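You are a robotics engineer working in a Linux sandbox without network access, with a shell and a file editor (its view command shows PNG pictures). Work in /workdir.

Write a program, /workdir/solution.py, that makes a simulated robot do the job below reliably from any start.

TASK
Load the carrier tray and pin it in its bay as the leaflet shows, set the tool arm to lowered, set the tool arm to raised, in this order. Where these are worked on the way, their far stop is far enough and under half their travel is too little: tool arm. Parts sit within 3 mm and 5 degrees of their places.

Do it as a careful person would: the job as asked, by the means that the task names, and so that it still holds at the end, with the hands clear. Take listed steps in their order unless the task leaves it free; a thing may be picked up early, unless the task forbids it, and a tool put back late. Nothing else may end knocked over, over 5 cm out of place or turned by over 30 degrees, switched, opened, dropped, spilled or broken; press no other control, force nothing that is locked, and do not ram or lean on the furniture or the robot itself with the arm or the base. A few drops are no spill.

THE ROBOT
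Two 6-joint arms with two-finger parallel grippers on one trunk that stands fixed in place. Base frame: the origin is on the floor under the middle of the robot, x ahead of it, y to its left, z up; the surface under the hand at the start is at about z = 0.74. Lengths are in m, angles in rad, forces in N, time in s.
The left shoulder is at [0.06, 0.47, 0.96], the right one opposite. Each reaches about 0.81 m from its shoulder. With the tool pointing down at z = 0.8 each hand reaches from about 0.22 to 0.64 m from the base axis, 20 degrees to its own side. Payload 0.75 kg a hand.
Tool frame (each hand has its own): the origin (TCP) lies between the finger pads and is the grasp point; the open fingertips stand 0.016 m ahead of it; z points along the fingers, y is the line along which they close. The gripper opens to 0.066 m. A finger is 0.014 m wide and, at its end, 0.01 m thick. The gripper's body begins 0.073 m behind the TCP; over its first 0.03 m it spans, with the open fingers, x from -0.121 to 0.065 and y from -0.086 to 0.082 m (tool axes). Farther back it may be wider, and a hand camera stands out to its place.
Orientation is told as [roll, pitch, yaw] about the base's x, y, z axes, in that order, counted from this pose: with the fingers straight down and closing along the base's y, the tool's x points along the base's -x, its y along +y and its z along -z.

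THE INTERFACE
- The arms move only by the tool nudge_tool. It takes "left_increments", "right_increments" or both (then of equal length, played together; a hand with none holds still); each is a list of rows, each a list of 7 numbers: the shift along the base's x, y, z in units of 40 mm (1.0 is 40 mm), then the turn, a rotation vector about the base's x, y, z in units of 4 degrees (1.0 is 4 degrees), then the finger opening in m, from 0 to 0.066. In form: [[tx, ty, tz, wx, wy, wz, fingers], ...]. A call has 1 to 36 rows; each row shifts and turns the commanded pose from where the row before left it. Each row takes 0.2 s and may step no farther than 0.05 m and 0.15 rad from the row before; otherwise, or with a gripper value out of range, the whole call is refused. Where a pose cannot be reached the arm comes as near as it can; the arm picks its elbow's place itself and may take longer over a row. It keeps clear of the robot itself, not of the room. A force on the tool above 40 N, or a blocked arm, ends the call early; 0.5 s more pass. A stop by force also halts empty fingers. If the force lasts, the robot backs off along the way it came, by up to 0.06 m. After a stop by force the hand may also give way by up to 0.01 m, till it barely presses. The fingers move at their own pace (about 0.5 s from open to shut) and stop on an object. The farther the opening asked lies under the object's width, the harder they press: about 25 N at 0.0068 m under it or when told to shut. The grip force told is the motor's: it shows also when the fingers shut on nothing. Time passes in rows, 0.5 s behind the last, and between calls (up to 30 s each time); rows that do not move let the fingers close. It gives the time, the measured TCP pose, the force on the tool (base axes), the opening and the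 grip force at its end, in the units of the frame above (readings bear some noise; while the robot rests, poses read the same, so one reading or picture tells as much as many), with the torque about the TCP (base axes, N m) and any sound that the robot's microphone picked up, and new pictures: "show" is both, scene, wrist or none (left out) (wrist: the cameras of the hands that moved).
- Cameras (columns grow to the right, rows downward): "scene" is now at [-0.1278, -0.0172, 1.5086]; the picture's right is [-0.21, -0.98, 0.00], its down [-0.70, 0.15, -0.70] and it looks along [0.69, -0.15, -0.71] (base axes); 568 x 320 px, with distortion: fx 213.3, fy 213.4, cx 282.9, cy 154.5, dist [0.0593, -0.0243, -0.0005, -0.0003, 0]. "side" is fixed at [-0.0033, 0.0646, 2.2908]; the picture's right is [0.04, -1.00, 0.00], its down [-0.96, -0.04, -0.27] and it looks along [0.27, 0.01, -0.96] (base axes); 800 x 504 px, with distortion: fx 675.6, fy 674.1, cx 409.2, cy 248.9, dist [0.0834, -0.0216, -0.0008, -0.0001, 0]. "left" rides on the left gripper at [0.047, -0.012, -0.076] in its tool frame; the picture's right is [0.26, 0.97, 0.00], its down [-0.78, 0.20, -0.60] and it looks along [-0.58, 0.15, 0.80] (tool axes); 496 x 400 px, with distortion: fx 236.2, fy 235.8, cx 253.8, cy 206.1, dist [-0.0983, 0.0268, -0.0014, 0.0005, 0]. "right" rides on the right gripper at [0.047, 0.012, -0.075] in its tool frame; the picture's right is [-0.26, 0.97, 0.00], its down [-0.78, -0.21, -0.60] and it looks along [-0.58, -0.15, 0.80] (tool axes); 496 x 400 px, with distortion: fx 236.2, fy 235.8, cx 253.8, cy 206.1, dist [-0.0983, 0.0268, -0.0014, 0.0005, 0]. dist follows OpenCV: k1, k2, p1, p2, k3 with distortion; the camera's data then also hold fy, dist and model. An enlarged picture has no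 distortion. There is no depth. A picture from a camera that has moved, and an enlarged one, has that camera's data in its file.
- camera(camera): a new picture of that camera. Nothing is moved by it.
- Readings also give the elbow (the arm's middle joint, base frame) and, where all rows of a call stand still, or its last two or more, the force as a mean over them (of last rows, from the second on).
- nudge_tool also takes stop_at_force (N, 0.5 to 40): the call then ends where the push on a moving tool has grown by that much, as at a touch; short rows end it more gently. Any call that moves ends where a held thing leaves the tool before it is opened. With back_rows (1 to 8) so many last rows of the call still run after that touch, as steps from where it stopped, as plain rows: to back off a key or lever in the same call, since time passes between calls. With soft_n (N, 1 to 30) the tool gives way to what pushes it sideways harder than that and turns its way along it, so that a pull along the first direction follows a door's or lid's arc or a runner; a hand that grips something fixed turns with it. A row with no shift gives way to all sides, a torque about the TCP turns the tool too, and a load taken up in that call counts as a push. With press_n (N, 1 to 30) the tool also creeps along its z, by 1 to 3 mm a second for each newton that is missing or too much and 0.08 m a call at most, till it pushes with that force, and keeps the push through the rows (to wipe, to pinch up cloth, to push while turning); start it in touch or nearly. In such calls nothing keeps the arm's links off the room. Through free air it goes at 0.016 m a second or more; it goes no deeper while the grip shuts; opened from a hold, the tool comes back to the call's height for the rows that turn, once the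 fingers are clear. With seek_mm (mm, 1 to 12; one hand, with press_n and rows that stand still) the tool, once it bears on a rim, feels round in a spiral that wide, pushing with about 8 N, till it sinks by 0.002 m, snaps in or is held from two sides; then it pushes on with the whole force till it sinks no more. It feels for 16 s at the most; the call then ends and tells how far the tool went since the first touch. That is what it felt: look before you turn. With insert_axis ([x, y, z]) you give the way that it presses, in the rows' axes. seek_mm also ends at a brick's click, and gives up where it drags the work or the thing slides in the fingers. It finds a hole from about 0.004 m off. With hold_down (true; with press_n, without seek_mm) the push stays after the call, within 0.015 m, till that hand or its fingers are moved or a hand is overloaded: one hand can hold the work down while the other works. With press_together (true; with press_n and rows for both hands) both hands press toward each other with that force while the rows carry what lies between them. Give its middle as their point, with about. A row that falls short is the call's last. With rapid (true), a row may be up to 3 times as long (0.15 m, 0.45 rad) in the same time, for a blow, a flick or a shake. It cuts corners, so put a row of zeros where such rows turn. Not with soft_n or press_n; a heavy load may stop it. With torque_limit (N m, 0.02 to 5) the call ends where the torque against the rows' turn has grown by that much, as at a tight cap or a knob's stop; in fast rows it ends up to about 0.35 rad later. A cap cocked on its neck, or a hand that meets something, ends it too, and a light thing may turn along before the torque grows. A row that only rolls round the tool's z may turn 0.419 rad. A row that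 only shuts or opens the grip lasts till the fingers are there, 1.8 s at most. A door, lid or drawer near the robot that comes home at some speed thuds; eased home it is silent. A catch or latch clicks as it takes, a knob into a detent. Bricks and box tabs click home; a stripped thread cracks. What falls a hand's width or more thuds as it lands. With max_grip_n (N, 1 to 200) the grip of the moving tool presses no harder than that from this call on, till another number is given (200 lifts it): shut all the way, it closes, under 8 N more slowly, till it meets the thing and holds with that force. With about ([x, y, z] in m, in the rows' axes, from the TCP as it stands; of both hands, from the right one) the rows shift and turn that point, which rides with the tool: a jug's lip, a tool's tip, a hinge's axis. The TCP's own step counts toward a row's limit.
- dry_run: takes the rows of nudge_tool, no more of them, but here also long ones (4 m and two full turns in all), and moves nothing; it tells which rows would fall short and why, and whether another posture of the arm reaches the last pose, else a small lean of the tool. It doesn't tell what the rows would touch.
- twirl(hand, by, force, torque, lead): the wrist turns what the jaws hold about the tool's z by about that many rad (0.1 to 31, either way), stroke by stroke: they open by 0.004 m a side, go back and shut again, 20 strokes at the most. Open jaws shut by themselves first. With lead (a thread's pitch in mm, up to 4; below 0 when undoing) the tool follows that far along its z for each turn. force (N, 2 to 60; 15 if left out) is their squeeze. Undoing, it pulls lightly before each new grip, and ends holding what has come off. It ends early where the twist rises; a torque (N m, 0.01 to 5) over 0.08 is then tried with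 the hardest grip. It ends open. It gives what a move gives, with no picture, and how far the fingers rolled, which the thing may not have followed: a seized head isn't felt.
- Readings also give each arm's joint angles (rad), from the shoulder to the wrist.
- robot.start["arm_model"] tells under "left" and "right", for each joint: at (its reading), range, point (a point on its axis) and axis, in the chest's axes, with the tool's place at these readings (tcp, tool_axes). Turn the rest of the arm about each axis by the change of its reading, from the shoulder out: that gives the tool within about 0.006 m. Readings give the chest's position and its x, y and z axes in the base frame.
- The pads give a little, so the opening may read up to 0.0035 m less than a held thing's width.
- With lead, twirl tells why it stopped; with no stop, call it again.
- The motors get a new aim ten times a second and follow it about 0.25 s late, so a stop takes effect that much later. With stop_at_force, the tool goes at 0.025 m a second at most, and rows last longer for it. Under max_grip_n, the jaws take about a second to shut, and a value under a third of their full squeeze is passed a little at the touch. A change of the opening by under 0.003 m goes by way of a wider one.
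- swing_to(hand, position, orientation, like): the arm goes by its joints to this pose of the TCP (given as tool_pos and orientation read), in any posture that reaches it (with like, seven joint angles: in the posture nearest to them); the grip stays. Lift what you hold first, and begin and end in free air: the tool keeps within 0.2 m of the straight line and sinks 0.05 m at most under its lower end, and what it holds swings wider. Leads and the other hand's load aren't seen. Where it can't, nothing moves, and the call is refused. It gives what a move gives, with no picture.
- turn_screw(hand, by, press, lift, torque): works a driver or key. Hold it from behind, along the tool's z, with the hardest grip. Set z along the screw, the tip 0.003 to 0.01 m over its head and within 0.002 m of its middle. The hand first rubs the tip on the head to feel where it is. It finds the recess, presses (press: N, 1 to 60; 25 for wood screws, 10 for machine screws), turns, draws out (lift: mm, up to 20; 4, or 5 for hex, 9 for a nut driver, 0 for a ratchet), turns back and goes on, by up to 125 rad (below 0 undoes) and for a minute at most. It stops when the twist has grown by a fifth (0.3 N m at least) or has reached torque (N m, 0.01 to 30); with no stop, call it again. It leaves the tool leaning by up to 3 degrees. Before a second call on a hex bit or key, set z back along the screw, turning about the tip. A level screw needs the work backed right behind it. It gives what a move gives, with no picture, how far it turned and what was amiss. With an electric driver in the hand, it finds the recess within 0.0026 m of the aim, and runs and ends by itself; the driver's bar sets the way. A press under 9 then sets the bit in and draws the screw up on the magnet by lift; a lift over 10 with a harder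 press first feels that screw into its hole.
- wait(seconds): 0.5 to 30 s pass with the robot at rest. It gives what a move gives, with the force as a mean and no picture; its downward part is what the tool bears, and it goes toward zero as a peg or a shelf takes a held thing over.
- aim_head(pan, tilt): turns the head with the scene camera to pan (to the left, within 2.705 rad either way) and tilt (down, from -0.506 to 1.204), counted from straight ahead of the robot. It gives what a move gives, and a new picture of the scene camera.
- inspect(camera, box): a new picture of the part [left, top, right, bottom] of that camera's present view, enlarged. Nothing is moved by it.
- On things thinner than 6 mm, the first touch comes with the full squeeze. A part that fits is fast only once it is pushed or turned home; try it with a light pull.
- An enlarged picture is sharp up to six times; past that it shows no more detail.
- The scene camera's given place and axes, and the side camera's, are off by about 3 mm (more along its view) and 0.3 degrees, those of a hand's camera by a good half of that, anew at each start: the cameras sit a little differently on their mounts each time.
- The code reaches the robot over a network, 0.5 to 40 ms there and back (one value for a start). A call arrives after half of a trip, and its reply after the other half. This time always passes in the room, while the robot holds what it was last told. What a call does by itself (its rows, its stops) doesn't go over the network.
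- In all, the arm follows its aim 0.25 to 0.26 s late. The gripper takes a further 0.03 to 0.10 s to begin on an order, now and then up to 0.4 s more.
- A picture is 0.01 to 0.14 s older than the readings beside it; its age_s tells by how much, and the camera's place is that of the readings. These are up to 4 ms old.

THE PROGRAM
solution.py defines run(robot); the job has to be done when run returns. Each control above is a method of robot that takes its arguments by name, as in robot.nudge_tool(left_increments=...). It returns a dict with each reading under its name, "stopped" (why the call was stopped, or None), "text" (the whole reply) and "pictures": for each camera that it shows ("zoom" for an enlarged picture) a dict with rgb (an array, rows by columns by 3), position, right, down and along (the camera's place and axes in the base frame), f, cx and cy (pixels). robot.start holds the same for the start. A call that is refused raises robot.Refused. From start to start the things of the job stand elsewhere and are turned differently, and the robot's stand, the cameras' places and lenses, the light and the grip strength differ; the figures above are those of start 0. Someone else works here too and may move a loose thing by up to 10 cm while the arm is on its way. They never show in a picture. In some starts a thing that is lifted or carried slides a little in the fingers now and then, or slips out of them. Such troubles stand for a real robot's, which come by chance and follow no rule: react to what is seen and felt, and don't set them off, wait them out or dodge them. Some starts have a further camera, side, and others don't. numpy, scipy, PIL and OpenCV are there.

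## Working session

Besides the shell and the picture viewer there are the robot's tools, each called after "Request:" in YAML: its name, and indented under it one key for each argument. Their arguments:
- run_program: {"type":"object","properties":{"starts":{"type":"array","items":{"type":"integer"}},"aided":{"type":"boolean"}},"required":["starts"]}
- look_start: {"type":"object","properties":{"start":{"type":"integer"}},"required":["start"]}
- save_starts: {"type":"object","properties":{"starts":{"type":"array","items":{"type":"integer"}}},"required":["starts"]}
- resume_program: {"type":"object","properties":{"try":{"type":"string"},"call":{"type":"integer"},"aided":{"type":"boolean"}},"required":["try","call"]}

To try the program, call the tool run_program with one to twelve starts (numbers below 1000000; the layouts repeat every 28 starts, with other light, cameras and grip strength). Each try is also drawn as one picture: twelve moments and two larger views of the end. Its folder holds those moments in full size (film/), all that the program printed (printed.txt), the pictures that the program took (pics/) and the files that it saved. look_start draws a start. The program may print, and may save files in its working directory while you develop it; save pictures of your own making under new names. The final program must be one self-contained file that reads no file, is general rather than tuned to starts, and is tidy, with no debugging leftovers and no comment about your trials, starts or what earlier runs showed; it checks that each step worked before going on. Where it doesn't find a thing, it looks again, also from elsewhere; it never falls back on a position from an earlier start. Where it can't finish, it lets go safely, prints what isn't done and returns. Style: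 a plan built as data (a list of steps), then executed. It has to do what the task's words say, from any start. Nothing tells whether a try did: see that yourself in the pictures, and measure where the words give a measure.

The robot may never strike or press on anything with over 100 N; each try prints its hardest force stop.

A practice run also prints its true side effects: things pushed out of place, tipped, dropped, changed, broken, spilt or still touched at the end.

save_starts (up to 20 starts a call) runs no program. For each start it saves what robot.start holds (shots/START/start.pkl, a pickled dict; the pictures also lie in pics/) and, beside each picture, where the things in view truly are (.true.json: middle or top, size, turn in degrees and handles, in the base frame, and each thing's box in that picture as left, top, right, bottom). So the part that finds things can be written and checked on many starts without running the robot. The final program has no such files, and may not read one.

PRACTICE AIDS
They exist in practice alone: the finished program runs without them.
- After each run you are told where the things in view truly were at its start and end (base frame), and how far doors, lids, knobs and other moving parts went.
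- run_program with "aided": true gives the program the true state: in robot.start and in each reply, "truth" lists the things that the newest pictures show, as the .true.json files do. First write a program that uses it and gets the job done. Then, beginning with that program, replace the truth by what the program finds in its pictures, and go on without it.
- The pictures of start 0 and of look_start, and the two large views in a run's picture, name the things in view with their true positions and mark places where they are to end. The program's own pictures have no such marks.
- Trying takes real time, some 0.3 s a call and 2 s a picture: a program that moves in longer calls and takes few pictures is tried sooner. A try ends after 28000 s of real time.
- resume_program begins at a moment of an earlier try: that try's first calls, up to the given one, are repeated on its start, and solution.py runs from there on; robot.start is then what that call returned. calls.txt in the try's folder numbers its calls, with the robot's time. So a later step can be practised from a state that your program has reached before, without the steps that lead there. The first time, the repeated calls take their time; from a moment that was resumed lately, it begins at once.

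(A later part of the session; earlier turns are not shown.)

```bash
cd /workdir; cat src/c_vision.py src/f_know.py
```

```text
# ---------------------------------------------------------------- finding shapes in pictures

@dataclass
class Match:
    frame: np.ndarray       # the thing's pose
    score: float            # the share of its visible outline that lies on edges of the picture
    seen: float             # the share of its outline that is in view
    doubt: np.ndarray       # the covariance of the pose's shift and turn


def frame_of(picture):
    """The camera's pose as it is told with a picture."""
    axes = np.array([picture["right"], picture["down"], picture["along"]]).T
    return pose(picture["position"], Rotation.from_matrix(axes).as_matrix())


class View:
    """A picture with its camera's pose, and the solids that may stand in the way."""

    def __init__(self, picture, frame, solids=()):
        self.frame = frame
        self.focal = np.array([picture["f"], picture.get("fy", picture["f"])])
        self.centre = np.array([picture["cx"], picture["cy"]])
        self.bend = np.array(picture.get("dist", [0, 0]))[:2]
        self.rgb, self.solids = picture["rgb"], list(solids)
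        self.size = np.array(self.rgb.shape[1::-1])
        red, green, blue = cv2.GaussianBlur(self.rgb.astype(np.float32), (0, 0), 0.7).transpose(2, 0, 1)
        total = red + green + blue + 45
        light = 0.55 * total ** 0.3
        self.layers = np.dstack([-light, 1.8 * (red - green) / total, 3.0 * (blue - green) / total,
                                 3.0 * (red - blue) / total, light, light])

    def among(self, solids):
        view = copy.copy(self)
        view.solids = self.solids + solids
        return view

    def box_round(self, points, least):
        """The part of the picture, at least so wide, that holds these points."""
        pixels = self.project(points)
        half = self.size / 2 * np.clip((np.ptp(pixels, axis=0) / self.size).max(), least / self.size[0], 1)
        centre = ((pixels.min(0) + pixels.max(0)) / 2).clip(half, self.size - half)
        return np.r_[centre - half, centre + half].round().astype(int).tolist()

    def project(self, points):
        local = carry(inverse(self.frame), points)
        flat = local[..., :2] / np.maximum(local[..., 2:], 1e-3)
        square = np.minimum((flat ** 2).sum(-1, keepdims=True), 3.0)
        return self.centre + self.focal * flat * (1 + self.bend[0] * square + self.bend[1] * square ** 2)

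    def rays(self, pixels):
        flat = target = (np.asarray(pixels, float) - self.centre) / self.focal
        for _ in range(5):
            square = (flat ** 2).sum(-1, keepdims=True)
            flat = target / (1 + self.bend[0] * square + self.bend[1] * square ** 2)
        return unit(np.concatenate([flat, np.ones_like(flat[..., :1])], -1) @ self.frame[:3, :3].T)

    def on_level(self, pixels, z):
        rays = self.rays(pixels)
        return self.frame[:3, 3] + rays * (z - self.frame[2, 3]) / np.minimum(rays[..., 2:], -0.05)

    def holds(self, pixels, margin=2):
        return ((pixels >= margin) & (pixels < self.size - 1 - margin)).all(-1)

    def outline(self, shape, frame, clip=True):
        """A shape's visible outline: points in the room, pixels, outward normals in the picture, kinds."""
        eye = self.frame[:3, 3]
        points, along, out, kinds = shape.outline(carry(inverse(frame), eye))
        points, along, out = carry(frame, points), along @ frame[:3, :3].T, out @ frame[:3, :3].T
        pixels = self.project(points)
        normals = unit(self.project(points + along * 1e-4) - pixels)[:, ::-1] * (1, -1)
        normals *= np.sign((normals * (self.project(points + out * 1e-4) - pixels)).sum(1, keepdims=True))
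        keep = self.holds(pixels) if clip else np.ones(len(points), bool)
        if clip and keep.any():
            keep[keep] = ~hidden(self.solids, points[keep], eye)
        return points[keep], pixels[keep], normals[keep], kinds[keep]

    def edges_near(self, pixels, normals, kinds, reach):
        """The offset of the best edge along each normal, and its strength from 0 to 1."""
        steps = np.arange(-reach - 1, reach + 1.01, 0.5)
        spots = (pixels[:, None] + normals[:, None] * steps[:, None]).astype(np.float32)
        profile = np.zeros(spots.shape[:2], np.float32)
        for kind in np.unique(kinds):
            rows = kinds == kind
            profile[rows] = cv2.remap(np.ascontiguousarray(self.layers[..., kind]), spots[rows], None,
                                      cv2.INTER_LINEAR, borderMode=cv2.BORDER_REPLICATE)
        fall = profile[:, :-2] - profile[:, 2:]
        fall = np.where((kinds == ANY)[:, None], np.abs(fall), fall)
        before, here, after = fall[:, :-2], fall[:, 1:-1], fall[:, 2:]
        steps = steps[2:-2]
        merit = np.where((here >= before) & (here > after), np.maximum(here, 0), 0) * np.exp(-0.5 * (steps / reach) ** 2)
        best, rows = merit.argmax(1), np.arange(len(pixels))
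        before, here, after = before[rows, best], here[rows, best], after[rows, best]
        offsets = steps[best] + 0.25 * np.clip((after - before) / np.maximum(2 * here - before - after, 1e-6), -1, 1)
        here = np.where(merit[rows, best] > 0, here, 0)
        return offsets, here ** 2 / (here ** 2 + 0.025 ** 2)

    def sample(self, image, points):
        pixels = np.rint(self.project(points)).astype(int).clip(0, self.size - 1)
        return image[pixels[..., 1], pixels[..., 0]]

    def stands_out(self, kind, width):
        """How much each pixel has more of this kind than what lies around it."""
        return cv2.morphologyEx(np.ascontiguousarray(self.layers[..., kind]), cv2.MORPH_TOPHAT, np.ones((width, width)))

    def slopes(self, blur):
        """The direction in which each layer rises, as complex numbers no longer than 1."""
        soft = cv2.GaussianBlur(self.layers, (0, 0), blur)
        slope = (np.gradient(soft, axis=1) + 1j * np.gradient(soft, axis=0)).astype(np.complex64)
        slope[[0, -1]] = slope[:, [0, -1]] = 0
        return slope / np.sqrt(np.abs(slope) ** 2 + (0.025 / blur) ** 2)

    def search(self, shape, attitudes, spots, blur, count=1, spacing=0.01):
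        """Tries the shape in every attitude at every spot, and gives the best poses that lie apart."""
        if not len(spots):
            return []
        slopes, middle = self.slopes(blur), spots.mean(0)
        outlines = [self.outline(shape, pose(middle) @ attitude, clip=False) for attitude in attitudes]
        points, _, normals, kinds = (np.concatenate(part) for part in zip(*outlines))
        inward = (-normals[:, 0] + 1j * normals[:, 1]).astype(np.complex64)
        sizes = np.array([len(outline[0]) for outline in outlines])
        pixels = self.project(spots)
        cells = np.unique(pixels // (0.04 * self.focal), axis=0, return_inverse=True)[1].ravel()
        merits = np.zeros((len(spots), len(attitudes)), np.float32)
        for cell in range(cells.max() + 1):
            rows = np.flatnonzero(cells == cell)
            centre = spots[rows].mean(0)
            drawn = np.rint(self.project(points - middle + centre)).astype(np.int32)
            moved = np.rint(pixels[rows] - self.project(centre)).astype(np.int32)[:, None]
            across, down = ((drawn[:, k] + moved[..., k]).clip(0, self.size[k] - 1) for k in (0, 1))
            fall = (slopes.take((down * self.size[0] + across) * slopes.shape[2] + kinds) * inward).real
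            merits[rows] = np.add.reduceat(np.where(kinds == ANY, np.abs(fall) - 0.2, fall), sizes.cumsum() - sizes, 1) / sizes
        found, axes = [], np.array(attitudes)[:, :3, :3]
        while len(found) < count and merits.max() > 0.2:
            row, column = np.unravel_index(merits.argmax(), merits.shape)
            found.append(pose(spots[row]) @ attitudes[column])
            alike = (axes * axes[column]).sum((1, 2)) > 1 + 2 * np.cos(20 * DEG)
            merits[np.ix_(np.linalg.norm(spots - spots[row], axis=1) < spacing, alike)] = 0
        return found

    def fit(self, shape, frame, slack, reaches=(6, 4, 3, 2, 2), prior=None, axes=None):
        """Moves a shape onto the picture's edges. slack: how far it may be off the prior (m, rad), along the axes."""
        prior = frame if prior is None else prior
        axes = np.eye(3) if axes is None else axes
        stiffness = np.kron(np.eye(2), axes.T) / np.array(slack)[:, None]
        grain = max(1.0, self.focal[0] / 900)
        for reach in reaches:
            points, pixels, normals, kinds = self.outline(shape, frame)
            if len(points) < 8:
                return Match(frame, 0.0, 0.0, np.eye(6))
            offsets, strength = self.edges_near(pixels, normals, kinds, round(reach * grain))
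            middle = carry(frame, shape.middle)
            pull = np.stack([((self.project(points + axis * 1e-5) - pixels) * normals).sum(1) / 1e-5 for axis in np.eye(3)], 1)
            rates = np.c_[pull, np.cross(points - middle, pull)]
            away = stiffness @ np.r_[middle - carry(prior, shape.middle), turn_of(frame @ inverse(prior))]
            step = np.zeros(6)
            for spread in np.array([0.8, 0.5, 0.35, 0.3]) * reach * grain:
                weights = strength / (1 + ((offsets - rates @ step) / spread) ** 2) ** 2
                doubt = np.linalg.inv((rates.T * weights) @ rates + stiffness.T @ stiffness)
                step = doubt @ ((rates.T * weights) @ offsets - stiffness.T @ away)
            frame = pose(middle + step[:3], turn(step[3:])) @ pose(-middle) @ frame
        misses = (offsets - rates @ step) / grain
        whole = len(self.outline(shape, frame, clip=False)[0])
        return Match(frame, float(np.mean(strength * np.exp(-0.5 * misses ** 2))), len(points) / whole, doubt)


# ---------------------------------------------------------------- what is known of the room

LEVEL = (0.02, 0.02, 0.003, 0.02, 0.02, 0.2)        # slack of a thing that stands on a known surface
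FREE = (0.03, 0.03, 0.03, 0.15, 0.15, 0.15)
NEAR = (0.004, 0.004, 0.004, 0.05, 0.05, 0.08)
STANDING, LYING = (0.01, 0.01, 0.004, 0.03, 0.03, 0.2), (0.01, 0.01, 0.006, 0.2, 0.2, 0.2)
SOCKETED = (0.002, 0.002, 0.005, 0.08, 0.08, 0.05)
BROAD, NARROW = (10, 8, 6, 4, 3, 2, 2), (5, 3, 2, 2)
HEAD_ERRORS = np.r_[[0.004] * 3, [0.006] * 3]
ARM_ERRORS = np.r_[0.025, 0.02, 0.02, [0.055] * 3, [0.008] * 3, [0.002] * 3, [0.0035] * 3]
RING_MARKS = [(x, y) for y in (195.6, 138.7) for x in (-119.0, -43.5, 32.2)]    # on the leaflet, pocket by pocket
HOLE = shift(y=-0.142)


def colour_at(view, points):
    layers = np.median(view.sample(view.layers, points), axis=0)
    return RED if layers[RED] > 0.2 else BLUE if layers[BLUE] > 0.25 else DARK


def seat(pocket, turned=False):
    """A coil's pose in a pocket, in the tray's frame."""
    return shift(*np.array(POCKETS[pocket]) * MM, SEAT) @ spin(EZ, np.pi * turned)


@dataclass
class Sighting:
    """A landmark as one of the cameras saw it."""
    eye: object
    state: np.ndarray       # what the camera's pose is reckoned from
    thing: Thing
    seen: np.ndarray        # the landmark's pose in the camera's frame
    weights: np.ndarray

    def misfit(self, errors, frame):
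        expected, middle = inverse(self.eye.camera(self.state, errors)) @ frame, self.thing.kind.shape.middle
        return self.weights @ np.r_[carry(expected, middle) - carry(self.seen, middle), turn_of(expected @ inverse(self.seen))]


class Room:
    def __init__(self, robot):
        self.head, self.arms = Head(robot), [Arm(robot, "left"), Arm(robot, "right")]
        self.bay = self.rack = self.leaflet = self.tool_arm = self.tray = None
        self.parts = []         # the coils and the pin
        self.order = []         # for each pocket, the kind of coil and its pose in the tray's frame
        self.voids = []         # places where a part was looked for in vain
        self.sightings, self.surveys = [], 0

    def things(self, without):
        return [thing for thing in (self.bay, self.rack, self.leaflet, self.tool_arm, self.tray, *self.parts)
                if thing and thing not in without]

    def boxes(self, *without):
        """All that an arm has to keep clear of."""
        fixed = SURROUNDINGS + placed(self.bay.frame, TOWER + BACK_OF_BENCH) + ([] if self.surveys else UNSURVEYED)
        return fixed + [box for thing in self.things(without) for box in thing.boxes]

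    def screens(self, *without):
        """All that may hide something from a camera. The bay's plate lies under the things and is left out."""
        solids = [solid.at(thing.frame) for thing in self.things(without)
                  for solid in thing.kind.shape.solids[thing is self.bay:]]
        return solids + (solids_of(placed(self.bay.frame, TOWER)) if self.bay else [])

    def on_surface(self, spots):
        """The spots, each set on top of what lies there: the bench, the bay's plate, the rack or the tray."""
        spots = np.c_[spots[:, :2], np.full(len(spots), BENCH)]
        for centre, half in (self.bay.boxes[0], self.rack.boxes[0], self.tray.boxes[1]):
            inside = (np.abs(carry(inverse(centre), spots)[:, :2]) < half[:2]).all(1)
            spots[inside, 2] = centre[2, 3] + half[2]
        return spots

    def riders(self):
        """The parts that are in the tray."""
        return [part for part in self.parts if clearance(self.tray.boxes[1:2], part.frame[None, :3, 3], 0) < 0.002]

    def move_tray(self, frame):
        for part in self.riders():
            part.frame = frame @ inverse(self.tray.frame) @ part.frame
        self.tray.frame = frame

    # -- the cameras' errors

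    def note(self, eye, state, thing, match):
        camera = eye.camera(state, eye.errors)
        axes = np.kron(np.eye(2), camera[:3, :3].T)
        doubt = 4 * axes @ match.doubt @ axes.T + np.diag(np.repeat([0.0006, 0.0035], 3) ** 2)
        self.sightings.append(Sighting(eye, state, thing, inverse(camera) @ match.frame, np.linalg.inv(np.linalg.cholesky(doubt))))

    def adjust(self):
        """Finds the errors of the arms and cameras, and the landmarks' places, that best explain all sightings."""
        eyes, landmarks = [self.head, *self.arms], list(dict.fromkeys(sighting.thing for sighting in self.sightings))
        scales = np.r_[HEAD_ERRORS, ARM_ERRORS, ARM_ERRORS, np.tile([0.05, 0.05, 0.2], len(landmarks))]

        def unpack(values):
            *errors, moves = np.split(values * scales, (6, 21, 36))
            return dict(zip(eyes, errors)), {thing: thing.frame @ shift(x, y) @ spin(EZ, angle)
                                             for thing, (x, y, angle) in zip(landmarks, moves.reshape(-1, 3))}

        def misfits(values):
            errors, frames = unpack(values)
            return np.concatenate([values] + [each.misfit(errors[each.eye], frames[each.thing]) for each in self.sightings])

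        start = np.r_[np.concatenate([eye.errors for eye in eyes]), np.zeros(3 * len(landmarks))] / scales
        errors, frames = unpack(least_squares(misfits, start, loss="soft_l1", f_scale=2.5, ftol=1e-3, max_nfev=12).x)
        for eye in eyes:
            eye.errors = errors[eye]
        for thing in landmarks:
            thing.frame = frames[thing]

    # -- large things, by the scene camera

    def locate(self, kind, attitudes, spots):
        """Searches the overview for a thing and measures it in an enlarged picture. None if it isn't seen."""
        overview = self.head.overview
        frames = overview.search(kind.sketch, attitudes, spots, 1.0, 6, 0.03)
        for rough in sorted((overview.fit(kind.sketch, frame, LEVEL, (3, 2, 2)) for frame in frames), key=lambda m: -m.score)[:3]:
            thing = Thing(kind, rough.frame)
            view = self.head.look(thing.middle + 1.15 * (thing.corners - thing.middle)).among(self.screens(self.tray, *self.parts))
            match = view.fit(kind.shape, rough.frame, LEVEL, BROAD[2:])
            if match.score > 0.55 and match.seen > 0.5:
                thing.frame = match.frame
                return thing, view
        return None, None

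    def landmark(self, kind, attitudes, spots):
        thing, view = self.locate(kind, attitudes, spots)
        if thing:
            self.note(self.head, self.head.told, thing, view.fit(kind.shape, thing.frame, FREE, NARROW))
            thing.frame = levelled(thing.frame, BENCH)
        return thing

    def find_fixtures(self):
        self.bay = self.bay or self.landmark(BAY, spin(EZ, np.arange(-110, -69, 5) * DEG), grid((0.35, 0.75), (-0.35, 0.35), 0.005, BENCH))
        if not self.bay:
            raise Trouble("the bay isn't in sight")
        self.rack = self.rack or self.landmark(RACK, spin(EZ, heading(self.bay.frame) + np.arange(-10, 11, 5) * DEG),
                                               grid((0.22, 0.7), (-0.6, 0.6), 0.004, BENCH))
        self.tool_arm = Thing(HEAD, self.bay.frame)
        if not self.rack:
            raise Trouble("the rack isn't in sight")

    def read_leaflet(self):
        attitudes = spin(EZ, np.arange(-126, -53, 4) * DEG) @ spin(EX, 60 * DEG)
        self.leaflet, view = self.locate(LEAFLET, attitudes, grid((0.45, 0.85), (-0.65, 0.65), 0.006, BENCH))
        if not self.leaflet:
            raise Trouble("the leaflet isn't in sight")

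        def patch(x, y):
            return carry(self.leaflet.frame, np.array([(x + a, y + b, 0) for a in (-3, 0, 3) for b in (-14, -12, 12, 14)]) * MM)

        order = []
        for pocket, (x, y) in enumerate(RING_MARKS):
            ends = [patch(x, y), patch(x - 49, y)]
            lights = [np.median(view.sample(view.layers[..., BRIGHT], end)) for end in ends]
            if abs(lights[0] - lights[1]) < 0.2:
                raise Trouble("a ring on the leaflet can't be made out")
            turned = lights[1] < lights[0]
            order.append((COILS[colour_at(view, ends[int(turned)])], seat(pocket, turned)))
        self.order = order

    def find_tray(self):
        spots = grid((0.2, 0.72), (-0.6, 0.7), 0.007, BENCH + 0.003)
        overview = self.head.overview
        cream = cv2.dilate(overview.stands_out(CREAM, 61), np.ones((5, 5)))
        tray, view = self.locate(TRAY, spin(EZ, np.arange(0, 360, 6) * DEG), spots[overview.sample(cream, spots + TRAY_TOP * EZ) > 0.12])
        if not tray:
            raise Trouble("the tray isn't in sight")
        on_plate = clearance(self.bay.boxes[:1], carry(tray.frame, [[(0, -0.02, 0)]]), 0)[0] < 0.002
        level = BENCH + PLATE * on_plate
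        frame = view.fit(TRAY.shape, tray.frame, LEVEL, BROAD[2:], prior=levelled(tray.frame, level)).frame
        self.tray = self.tray or Thing(TRAY, frame)
        self.move_tray(levelled(frame, level))
        return view

    # -- coils and pin

    @staticmethod
    def identify(view, kind, frame, slack):
        """Fits a part near this pose. A coil counts for nothing if its ring has another colour."""
        match = view.fit(kind.sketch, frame, slack, (5, 4, 3))
        if match.score > 0.4:
            match = view.fit(kind.shape, match.frame, slack, (3, 2, 2), prior=frame)
        right = kind is PIN or colour_at(view, carry(match.frame, RING)) == kind.colour
        askew = np.linalg.norm(match.frame[2, :3] - frame[2, :3])
        return Thing(kind, match.frame, right * match.score * min(1.0, match.seen / 0.45) - 0.3 * max(askew - 0.05, 0))

    def candidates(self, view, spots):
        """All that looks like a coil or the pin, over these spots or in the tray's pockets."""
        spots, found = self.on_surface(spots), []
        spots = spots[view.holds(view.project(spots), -20)]
        if not len(spots):
            return found
        view = view.among(self.screens(*self.parts))
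        scale = view.focal[0] / np.linalg.norm(np.median(spots, axis=0) - view.frame[:3, 3]) * MM       # pixels a mm
        for kind in (*COILS.values(), PIN):
            striking = cv2.dilate(view.stands_out(kind.colour, int(35 * scale) | 1), np.ones((int(4 * scale) | 1,) * 2))
            for attitudes in kind.rests:
                likely = spots[view.sample(striking, spots + carry(attitudes[0], kind.marks[0])) > 0.3]
                slack = STANDING if lean(attitudes[0]) < 0.1 else LYING
                found += [self.identify(view, kind, frame, slack)
                          for frame in view.search(kind.sketch, attitudes, likely, 1.7 * scale, 10 if kind.colour == DARK else 5, 0.012)]
        sockets = [(kind, seat(pocket, turned)) for kind in COILS.values() for pocket in range(len(POCKETS)) for turned in (False, True)]
        for kind, local in sockets + [(PIN, HOLE @ shift(z=PIN_SEAT))]:
            frame = self.tray.frame @ local
            if np.linalg.norm((spots - carry(frame, kind.marks[0]))[:, :2], axis=1).min() < 0.005:
                found.append(self.identify(view, kind, frame, SOCKETED))
        return found

    def lacking(self, parts):
        """The kinds of part that the job needs beyond these."""
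        needed = [kind for kind, _ in self.order] + [PIN]
        known = [part.kind for part in parts] + [arm.load.kind for arm in self.arms if arm.load]
        return [kind for kind in dict.fromkeys(needed) if known.count(kind) < needed.count(kind)]

    def adopt(self, found, eye, kept=()):
        """Takes the best finds for the parts, leaving out those that merely read the same edges in another way."""
        def merit(part):
            voids = sum(np.linalg.norm(part.middle - void) < 0.012 for void in self.voids)
            return part.score + 0.1 * (lean(part.frame) < 0.3) + 0.2 * part.checked - 0.1 * voids * part.doubtful

        self.parts = list(kept)
        for part in sorted(found, key=merit, reverse=True):
            if merit(part) < 0.55 or (part.kind not in self.lacking(self.parts) and part.score < 0.8):
                continue
            points = carry(part.frame, part.kind.sketch.outline(carry(inverse(part.frame), eye))[0])
            solids = solids_of([(centre, half + 0.0015) for other in self.parts for centre, half in other.boxes])
            if hidden(solids, eye + 1.3 * (points - eye), eye).mean() < 0.45:
                self.parts.append(part)

    def survey(self, pan=0.0):
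        """Finds the tray and the parts with the scene camera. The arms have to be out of its way."""
        self.head.aim(pan)
        self.find_tray()
        spots = grid((0.18, 0.74), (-0.66, 0.62), 0.0025, BENCH)
        local = carry(inverse(self.bay.frame), spots)
        spots = spots[(local[:, 1] > BENCH_FRONT) & (local[:, 1] < 0.16)]
        tiles = np.floor((spots[:, :2] - spots[:, :2].min(0)) / (0.24, 0.33))
        found = []
        for tile in np.unique(tiles, axis=0):
            within = spots[(tiles == tile).all(1)]
            low, high = within.min(0) - (0.03, 0.03, 0), within.max(0) + (0.03, 0.03, 0.06)
            view = self.head.look(corners(low, high))
            found += self.candidates(view, within)
            for part in self.parts:
                if part.checked and np.linalg.norm((within - part.mark)[:, :2], axis=1).min() < 0.002:
                    match = view.among(self.screens(part)).fit(part.kind.shape, part.frame, NEAR, NARROW)
                    if match.seen < 0.25 or (match.score > 0.55 and part.off(match.frame) < 0.006):
                        found.append(part)
        self.adopt(found, view.frame[:3, 3])
        self.surveys += 1

    def revise(self, view, point, radius, sought=None):
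        """Takes the parts round a point from a picture of a hand's camera. Of the old ones only the sought one is given up."""
        spots = point + grid((-radius, radius), (-radius, radius), 0.0025)
        found = [part for part in self.candidates(view, spots[np.linalg.norm(spots - point, axis=1) < radius]) if part.score > 0.58]
        for part in found:
            part.checked = True
        inside = [part for part in self.parts if np.linalg.norm((part.mark - point)[:2]) < radius]
        self.adopt(found, view.frame[:3, 3], [part for part in self.parts if part not in inside])
        for part in inside:
            if part is not sought and part.kind in self.lacking(self.parts) and all(
                    np.linalg.norm(other.middle - part.middle) > 0.02 for other in self.parts):
                self.parts.append(part)

    # -- places to be

    def viewpoints(self, arm, point, distances):
        """The postures from which an arm's camera has a clear sight of a point."""
        attitudes = np.array([spin(EZ, yaw * DEG) @ pose(rotation=POINTING_DOWN) @ spin(EY, tilt * DEG) @ spin(EX, roll * DEG)
                              for yaw in range(0, 360, 30) for tilt in (-15, 5, 25, 45) for roll in (-25, 0, 25)])
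        joints = arm.solve(np.vstack([pose(point) @ attitudes @ pose(-carry(arm.mount, (0, -0.12 * far, far))) for far in distances]))
        joints = joints[strain(joints) < 0.8]
        joints = joints[clearance(self.boxes(), *arm.balls(joints, WIDE)) > 0.015]
        eyes, solids = arm.camera(joints, arm.errors)[:, :3, 3], solids_of(placed(self.bay.frame, TOWER) + self.tool_arm.boxes + self.leaflet.boxes)
        return joints[~hidden(solids, eyes, point)]

    def free_places(self, thing, avoid):
        """Poses on the bench or the bay's plate where there is room for a thing: upright, or lying if it lies now."""
        spots = self.on_surface(carry(self.bay.frame, grid((-0.48, 0.49), (-0.25, 0.0), 0.04)))
        attitudes = [spin(EZ, np.arange(0, 360, 30) * DEG)]
        attitudes += [rest[::5] for rest in thing.kind.rests[1:] if rest[0, 2, :3] @ thing.frame[2, :3] > 0.8]
        spots = spots[spots[:, 2] < BENCH + 1.5 * PLATE]
        frames, levels = (pose(spots)[:, None] @ np.vstack(attitudes)).reshape(-1, 4, 4), spots[:, 2:].repeat(sum(map(len, attitudes)), 0)
        balls = carried(thing.kind.balls, np.eye(4))
        centres = balls[:, :3] @ frames[:, :3, :3].swapaxes(1, 2) + frames[:, None, :3, 3]
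        free = clearance(self.boxes(thing, *self.riders()) + list(avoid), centres + 0.016 * EZ, balls[:, 3]) > 0.009
        for aside in corners((-0.022, -0.022), (0.022, 0.022)):
            probes = centres.reshape(-1, 3) + (*aside, 0)
            level = self.on_surface(probes)[:, 2] - 10 * (carry(inverse(self.bay.frame), probes)[:, 1] < BENCH_FRONT)
            free &= (np.abs(level.reshape(len(frames), -1) - levels) < 0.003).all(1)
        others = [box for part in self.parts if part is not thing for box in part.boxes]
        return frames[free & (clearance(others, centres, balls[:, 3]) > 0.025 if others else True)]
```

```bash
cd /workdir; sed -n 1,330p src/g_job.py
```

```text
# ---------------------------------------------------------------- the job

LIFT, HOVER = 0.02, 0.045           # how far a thing is raised when taken, and from how high it is put in its place
TRAY_HEIGHT = BENCH + 0.026         # of the tray's foot while it is carried
ENTRY = shift(y=-0.135, z=PLATE)    # the tray on the plate before the guides, in the bay's frame
HOME = shift(z=PLATE)
CORRIDOR = blocks((-135, 135, -330, 60, 0, 60))
STROKE = 0.08                       # of the tool arm
IN_HAND = (0.003, 0.001, 0.003, 0.04, 0.15, 0.04)       # slack of a held thing, in the tool's axes
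ON_BENCH = (0.005, 0.005, 0.002, 0.008, 0.008, 0.04)


@dataclass
class Hop:
    """One way to move a thing: to its place, or to a resting place on the way there."""
    cost: float
    thing: Thing
    arm: Arm
    grasp: Grasp
    goal: np.ndarray
    final: bool


@dataclass
class Step:
    name: str
    act: Callable
    done: Callable
    tries: int = 9


class Job:
    def __init__(self, robot):
        self.room = Room(robot)
        self.arms = self.room.arms
        self.achieved = set()       # steps that leave no trace in the room's state

    # -- moving an arm

    def router(self, arm, opening, load=None, hold=None):
        extra, riders = [], self.room.riders() if load is self.room.tray else []
        for thing in [load] + riders if load else []:
            extra.append(carried(thing.kind.balls, hold @ inverse(load.frame) @ thing.frame))
        return Router(arm, self.room.boxes(load, *riders), opening, np.vstack(extra) if extra else ())

    def travel(self, arm, joints, opening=None):
        """Takes an arm through the air to a posture, once the other one is out of the way."""
        for other in self.arms:
            if other is not arm and np.abs(other.joints - other.parked).max() > 0.15:
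                self.route(other, other.parked)
        self.route(arm, joints, opening)

    def route(self, arm, joints, opening=None):
        router = self.router(arm, max(arm.gap, opening or 0), arm.load, arm.hold)
        path = router.by_joints(arm.joints, joints)
        if path is None:
            raise Trouble(f"there is no clear way for the {arm.name} arm")
        arm.opening = opening or arm.opening
        arm.follow(router.paced(path, 0.035 if arm.load else 0.05))

    def withdraw(self):
        for arm in self.arms:
            if np.abs(arm.joints - arm.parked).max() > 0.15:
                self.route(arm, arm.parked)

    # -- getting to know the room

    def clear_view(self):
        for arm in self.arms:
            arm.swing(arm.parked)
        self.achieved.add("clear view")

    def pan(self):
        """The head looks ahead at first, and to either side when it has to look again."""
        self.looks = getattr(self, "looks", 0)
        return (0.0, 0.3, -0.3)[self.looks % 3]

    def find_bay(self):
        self.room.head.aim(self.pan())
        self.room.find_fixtures()

    def read_leaflet(self):
        self.room.read_leaflet()

    def calibrate(self, arm):
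        """Looks at landmarks from several postures, to learn how far the arm's readings are off."""
        room = self.room
        self.withdraw()
        room.sightings = [each for each in room.sightings if each.eye is not arm and each.thing is not room.tray]
        view = room.find_tray()
        near = min((room.tray, room.rack), key=lambda thing: np.linalg.norm(thing.middle - SHOULDER * (1, arm.side, 1)))
        if near is room.tray:
            room.note(room.head, room.head.told, near, view.fit(TRAY.shape, near.frame, FREE, NARROW))
        visited, count = [arm.parked], 0
        for thing in (near, near, near, room.bay, near, near, room.bay, near, near, near):
            options = room.viewpoints(arm, thing.middle, (0.24, 0.3))
            if count == 7 or not len(options):
                continue
            novelty = np.linalg.norm((options[:, None] - np.array(visited)) * (1.5, 1, 1, 1, 1, 0.5), axis=2).min(1)
            visited.append(options[np.argmax(novelty - strain(options) if count else -strain(options))])
            self.travel(arm, visited[-1], WIDE)
            view = arm.look().among(room.screens(thing))
            match = self.seek(view, thing, 0.07 if count < 2 else 0.03, FREE)
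            if match.score > 0.55 and match.seen > 0.4:
                room.note(arm, arm.joints, thing, match)
                room.adjust()
                count += 1
                arm.margin = 0.04 / 2 ** count
        misfits = [np.linalg.norm(each.misfit(arm.errors, each.thing.frame)) for each in room.sightings if each.eye is arm]
        if count < 5 or sorted(misfits)[-2] > 6:
            raise Trouble(f"the {arm.name} hand's pictures don't agree with each other")
        arm.margin = 0.0
        self.achieved.add(arm.name)

    @staticmethod
    def seek(view, thing, radius, slack):
        """Finds a large thing in a hand's picture, up to so far from where it is expected."""
        spots = thing.frame[:3, 3] + grid((-radius, radius), (-radius, radius), 0.003)
        attitudes = spin(EZ, heading(thing.frame) + np.arange(-9, 10, 3) * DEG)
        frames = [thing.frame] + view.search(thing.kind.sketch, attitudes, spots, 2.5, 4, 0.01)
        return max((view.fit(thing.kind.shape, frame, slack, BROAD) for frame in frames), key=lambda match: match.score * match.seen ** 0.3)

    def overlook(self, point, radius, sought=None):
        """Looks at the parts round a point from above, with the nearer hand that can."""
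        for arm in sorted(self.arms, key=lambda arm: -arm.side * point[1]):
            options = self.room.viewpoints(arm, point, (0.22, 0.27))
            if len(options) and not arm.load:
                steepness = -arm.camera(options, arm.errors)[:, 2, 2]
                self.travel(arm, options[np.argmax(steepness - strain(options))], WIDE)
                return self.room.revise(arm.look(point + corners((-radius - 0.03,) * 3, (radius + 0.03,) * 3)), point, radius, sought)

    def survey(self):
        self.withdraw()
        self.room.survey(self.pan())
        self.achieved.add("survey")

    def search(self):
        """Looks closer at doubtful parts, and with the hands' cameras all over the bench for missing ones."""
        room = self.room
        for part in [part for part in self.loose() if part.doubtful]:
            self.overlook(part.middle, 0.06, part)
            if not any(other.checked and other.kind is part.kind and np.linalg.norm(other.middle - part.middle) < 0.05 for other in room.parts):
                room.voids.append(part.middle)
            room.parts = [other for other in room.parts if other is not part]
        for x, y in itertools.product((0, 0.2, -0.2, 0.4, -0.4), (0.02, -0.19)):
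            if room.lacking(room.parts):
                self.overlook(carry(room.bay.frame, (x, y, 0.02)), 0.15)
        if room.lacking(room.parts):
            raise Trouble(f"a {room.lacking(room.parts)[0].name} isn't in sight")

    # -- what is in its place

    def occupant(self, kind, local):
        frame = self.room.tray.frame @ local
        return next((part for part in self.room.parts if part.kind is kind and part.off(frame) < 0.003), None)

    def seated(self):
        return [coil for coil in itertools.starmap(self.occupant, self.room.order) if coil]

    def pinned(self):
        return self.occupant(PIN, HOLE @ shift(z=PIN_SEAT))

    def loose(self):
        placed_parts = self.seated() + [self.pinned()]
        return [part for part in self.room.parts if part not in placed_parts]

    def tray_in_bay(self):
        return inverse(self.room.bay.frame) @ self.room.tray.frame

    def tray_before_bay(self):
        local = self.tray_in_bay()
        return abs(local[0, 3]) < 0.012 and -0.15 < local[1, 3] < 0.005 and abs(heading(local)) < 8 * DEG

    def tray_home(self):
        return self.room.tray.off(self.room.bay.frame @ HOME @ shift(z=self.tray_in_bay()[2, 3] - PLATE)) < 0.003

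    def in_the_way(self):
        corridor = placed(self.room.bay.frame, CORRIDOR)
        return [part for part in self.loose() if clearance(corridor, part.corners[None], 0)[0] < 0.001]

    # -- planning how to move a thing

    def direct_hops(self, thing, goals):
        grasps = [grasp for grasp in thing.kind.grasps if grasp.fine]
        boxes = self.router(self.arms[0], 0, thing, np.eye(4)).boxes
        costs = efforts(self.arms, [thing.frame], grasps, LIFT, boxes) + efforts(self.arms, goals, grasps, HOVER, boxes)
        return [Hop(costs[a, k, g], thing, self.arms[a], grasps[g], goals[k], True) for a, k, g in np.argwhere(np.isfinite(costs))]

    def relay_hops(self, thing, goals, avoid=()):
        """Ways to a resting place from which the thing is easier to bring to one of the goals."""
        def onward(costs, places):
            fine = costs + [0 if grasp.fine else np.inf for grasp in grasps]
            far = np.linalg.norm(places[:, :3, 3] - goals[0][:3, 3], axis=1)
            raising = costs + [0 if lean(grasp.frame) > 120 * DEG else np.inf for grasp in grasps]
            return np.min([(fine + give).min((0, 2)), 10 + 20 * far + fine.min((0, 2)), 12 + 20 * far + raising.min((0, 2))], axis=0)

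        grasps, places = thing.kind.grasps, self.room.free_places(thing, avoid)
        boxes = self.router(self.arms[0], 0, thing, np.eye(4)).boxes
        take = efforts(self.arms, [thing.frame], grasps, LIFT, boxes)
        if not len(places) or not np.isfinite(take).any():
            return []
        useful = sorted({*np.argsort(take[:, 0], 1)[:, :14].ravel(), *(k for k, grasp in enumerate(grasps) if grasp.fine or abs(lean(grasp.frame) / DEG - 130) < 6)})
        grasps, take = [grasps[k] for k in useful], take[..., useful]
        give = efforts(self.arms, goals, grasps, HOVER, boxes).min(1, keepdims=True)
        rough = efforts(self.arms, places, grasps, LIFT)
        places = places[np.argsort((take + rough).min((0, 2)) + onward(rough, places))[:60]]
        rest = efforts(self.arms, places, grasps, LIFT, boxes)
        moved = np.linalg.norm(places[:, :3, 3] - thing.frame[:3, 3], axis=1)
        costs = take + rest + (3 + onward(rest, places) + moved)[:, None]
        return [Hop(costs[a, k, g], thing, self.arms[a], grasps[g], places[k], False) for a, k, g in np.argwhere(np.isfinite(costs))]

    def open_hop(self, hops):
        """The cheapest of the hops for which there is a way to the thing and on with it, or None."""
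        failed = []
        for hop in sorted(hops, key=lambda hop: hop.cost):
            arm, grasp, thing = hop.arm, hop.grasp, hop.thing
            if len(failed) > 10 or failed.count((arm, grasp, thing)) > 1:
                continue
            loaded, hold = self.router(arm, grasp.width, thing, inverse(grasp.frame)), inverse(grasp.frame)
            if thing is self.room.tray:
                way = loaded.level(thing.frame, levelled(hop.goal, TRAY_HEIGHT), hold)
            else:
                way = loaded.by_joints(*arm.solve(np.array([shift(z=LIFT) @ thing.frame, shift(z=HOVER if hop.final else LIFT) @ hop.goal]) @ grasp.frame))
            if way is not None and self.router(arm, grasp.opening).by_joints(
                    arm.joints, arm.solve(thing.frame @ grasp.back())) is not None:
                return hop
            failed.append((arm, grasp, thing))
        return None

    def choose(self, errands, avoid=()):
        """The best hop for any of these things, each with its goals."""
        direct = [hop for thing, goals in errands for hop in self.direct_hops(thing, goals)]
        hop = self.open_hop([hop for hop in direct if hop.cost < 4.5])
        for thing, goals in errands:
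            hop = hop or self.open_hop([hop for hop in direct if hop.thing is thing] + self.relay_hops(thing, goals, avoid))
        if not hop:
            raise Trouble(f"there is no way to get at the {errands[0][0].kind.name}")
        return hop

    # -- taking and leaving

    def measure(self, view, thing, slack=NEAR):
        match = view.among(self.room.screens(thing)).fit(thing.kind.shape, thing.frame, slack, BROAD)
        if match.score < 0.5:
            raise Trouble(f"the {thing.kind.name} isn't where it was")
        return match.frame

    def measure_tray(self, view, arm):
        tray = self.room.tray
        held = [solid.at(arm.tool @ arm.hold) for solid in arm.load.kind.shape.solids] if arm.load else []
        level = BENCH + PLATE * (tray.frame[2, 3] > BENCH + PLATE / 2)
        match = view.among(held + self.room.screens(tray)).fit(TRAY.shape, tray.frame, ON_BENCH, BROAD, prior=levelled(tray.frame, level))
        if match.score < 0.55:
            raise Trouble("the tray isn't where it was")
        self.room.move_tray(match.frame)

    def measure_hold(self, view, arm, grasp):
        """Finds how the load sits in the fingers, which it may have slid in."""
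        if abs(arm.gap - grasp.width) > 0.0045:
            raise Trouble(f"the {arm.load.kind.name} is no longer held as it was")
        shape, view = arm.load.kind.shape, view.among(self.room.screens(arm.load))
        slips = [np.eye(4)] + [shift(x, 0, z) @ spin(EY, angle * DEG) for x in (0, 0.004, -0.004) for z in (0, 0.004) for angle in (0, 10, -10, 20, -20)]
        matches = []
        for slip in slips:
            matches.append(view.fit(shape, arm.tool @ slip @ arm.hold, IN_HAND, BROAD, axes=arm.tool[:3, :3]))
            if matches[0].score > 0.7:
                break
        match = max(matches, key=lambda match: match.score)
        if match.score < 0.45:
            raise Trouble(f"the {arm.load.kind.name} can't be made out in the fingers")
        arm.hold = inverse(arm.tool) @ match.frame

    def take(self, hop):
        """Grips a thing after two looks at it. Gives False if it was found so far off that a new plan is needed."""
        room, arm, grasp, thing = self.room, hop.arm, hop.grasp, hop.thing
        self.travel(arm, arm.solve(thing.frame @ grasp.back()), grasp.opening)
        view, expected = arm.look(), thing.frame
        if thing is room.tray:
            self.measure_tray(view, arm)
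        else:
            room.revise(view, thing.mark, 0.03, thing)
            finds = [part for part in room.parts if part.kind is thing.kind and part.checked and np.linalg.norm(part.middle - thing.middle) < 0.05]
            if not finds:
                room.voids.append(thing.middle)
                raise Trouble(f"the {thing.kind.name} isn't where it was")
            hop.thing = thing = min(finds, key=lambda part: part.off(expected))
        boxes = self.router(arm, 0, thing, np.eye(4)).boxes
        if thing.off(expected) > 0.02 or not np.isfinite(efforts([arm], [thing.frame], [grasp], LIFT, boxes)).all():
            return False
        arm.go(thing.frame @ grasp.back(), thing.frame @ grasp.back(0.5))
        if thing is room.tray:
            self.measure_tray(arm.look(), arm)
        else:
            thing.frame = self.measure(arm.look(thing.middle + 1.3 * (thing.corners - thing.middle)), thing)
        arm.go(thing.frame @ grasp.back(0.5), thing.frame @ grasp.frame, pace=0.005, within=0.0015)
        arm.grip(0.0, 0.0)
        if abs(arm.gap - grasp.width) > 0.0045:
            self.let_go(arm, grasp)
            raise Trouble(f"the fingers didn't close on the {thing.kind.name}")
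        arm.load, arm.grasp, arm.hold = thing, grasp, inverse(arm.tool) @ thing.frame
        room.parts = [part for part in room.parts if part is not thing]
        return True

    def let_go(self, arm, grasp):
        """Opens the fingers and backs off."""
        thing, frame = arm.load, arm.tool @ arm.hold if arm.load else None
        arm.load = None
        arm.grip(grasp.opening, grasp.opening)
        if thing is self.room.tray:
            self.room.move_tray(frame)
        elif thing and thing is not self.room.tool_arm:
            thing.frame = frame
            self.room.parts.append(thing)
        arm.go(arm.tool @ inverse(grasp.frame) @ grasp.back(), pace=0.007)

    def set_down(self, arm, grasp, goal):
        """Stands the load on a surface that it hangs over."""
        self.measure_hold(arm.look(), arm, grasp)
        thing = arm.load
        arm.go(shift(z=0.012) @ goal @ inverse(arm.hold), shift(z=0.005) @ goal @ inverse(arm.hold), pace=0.005, within=0.0015)
        arm.go(shift(z=-0.002) @ goal @ inverse(arm.hold), pace=0.002, learn=False)
        self.let_go(arm, grasp)
        if thing is self.room.tray:
            self.room.move_tray(levelled(thing.frame, goal[2, 3]))
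            self.measure_tray(arm.look(), arm)
        else:
            thing.frame = self.measure(arm.look(), thing)
```

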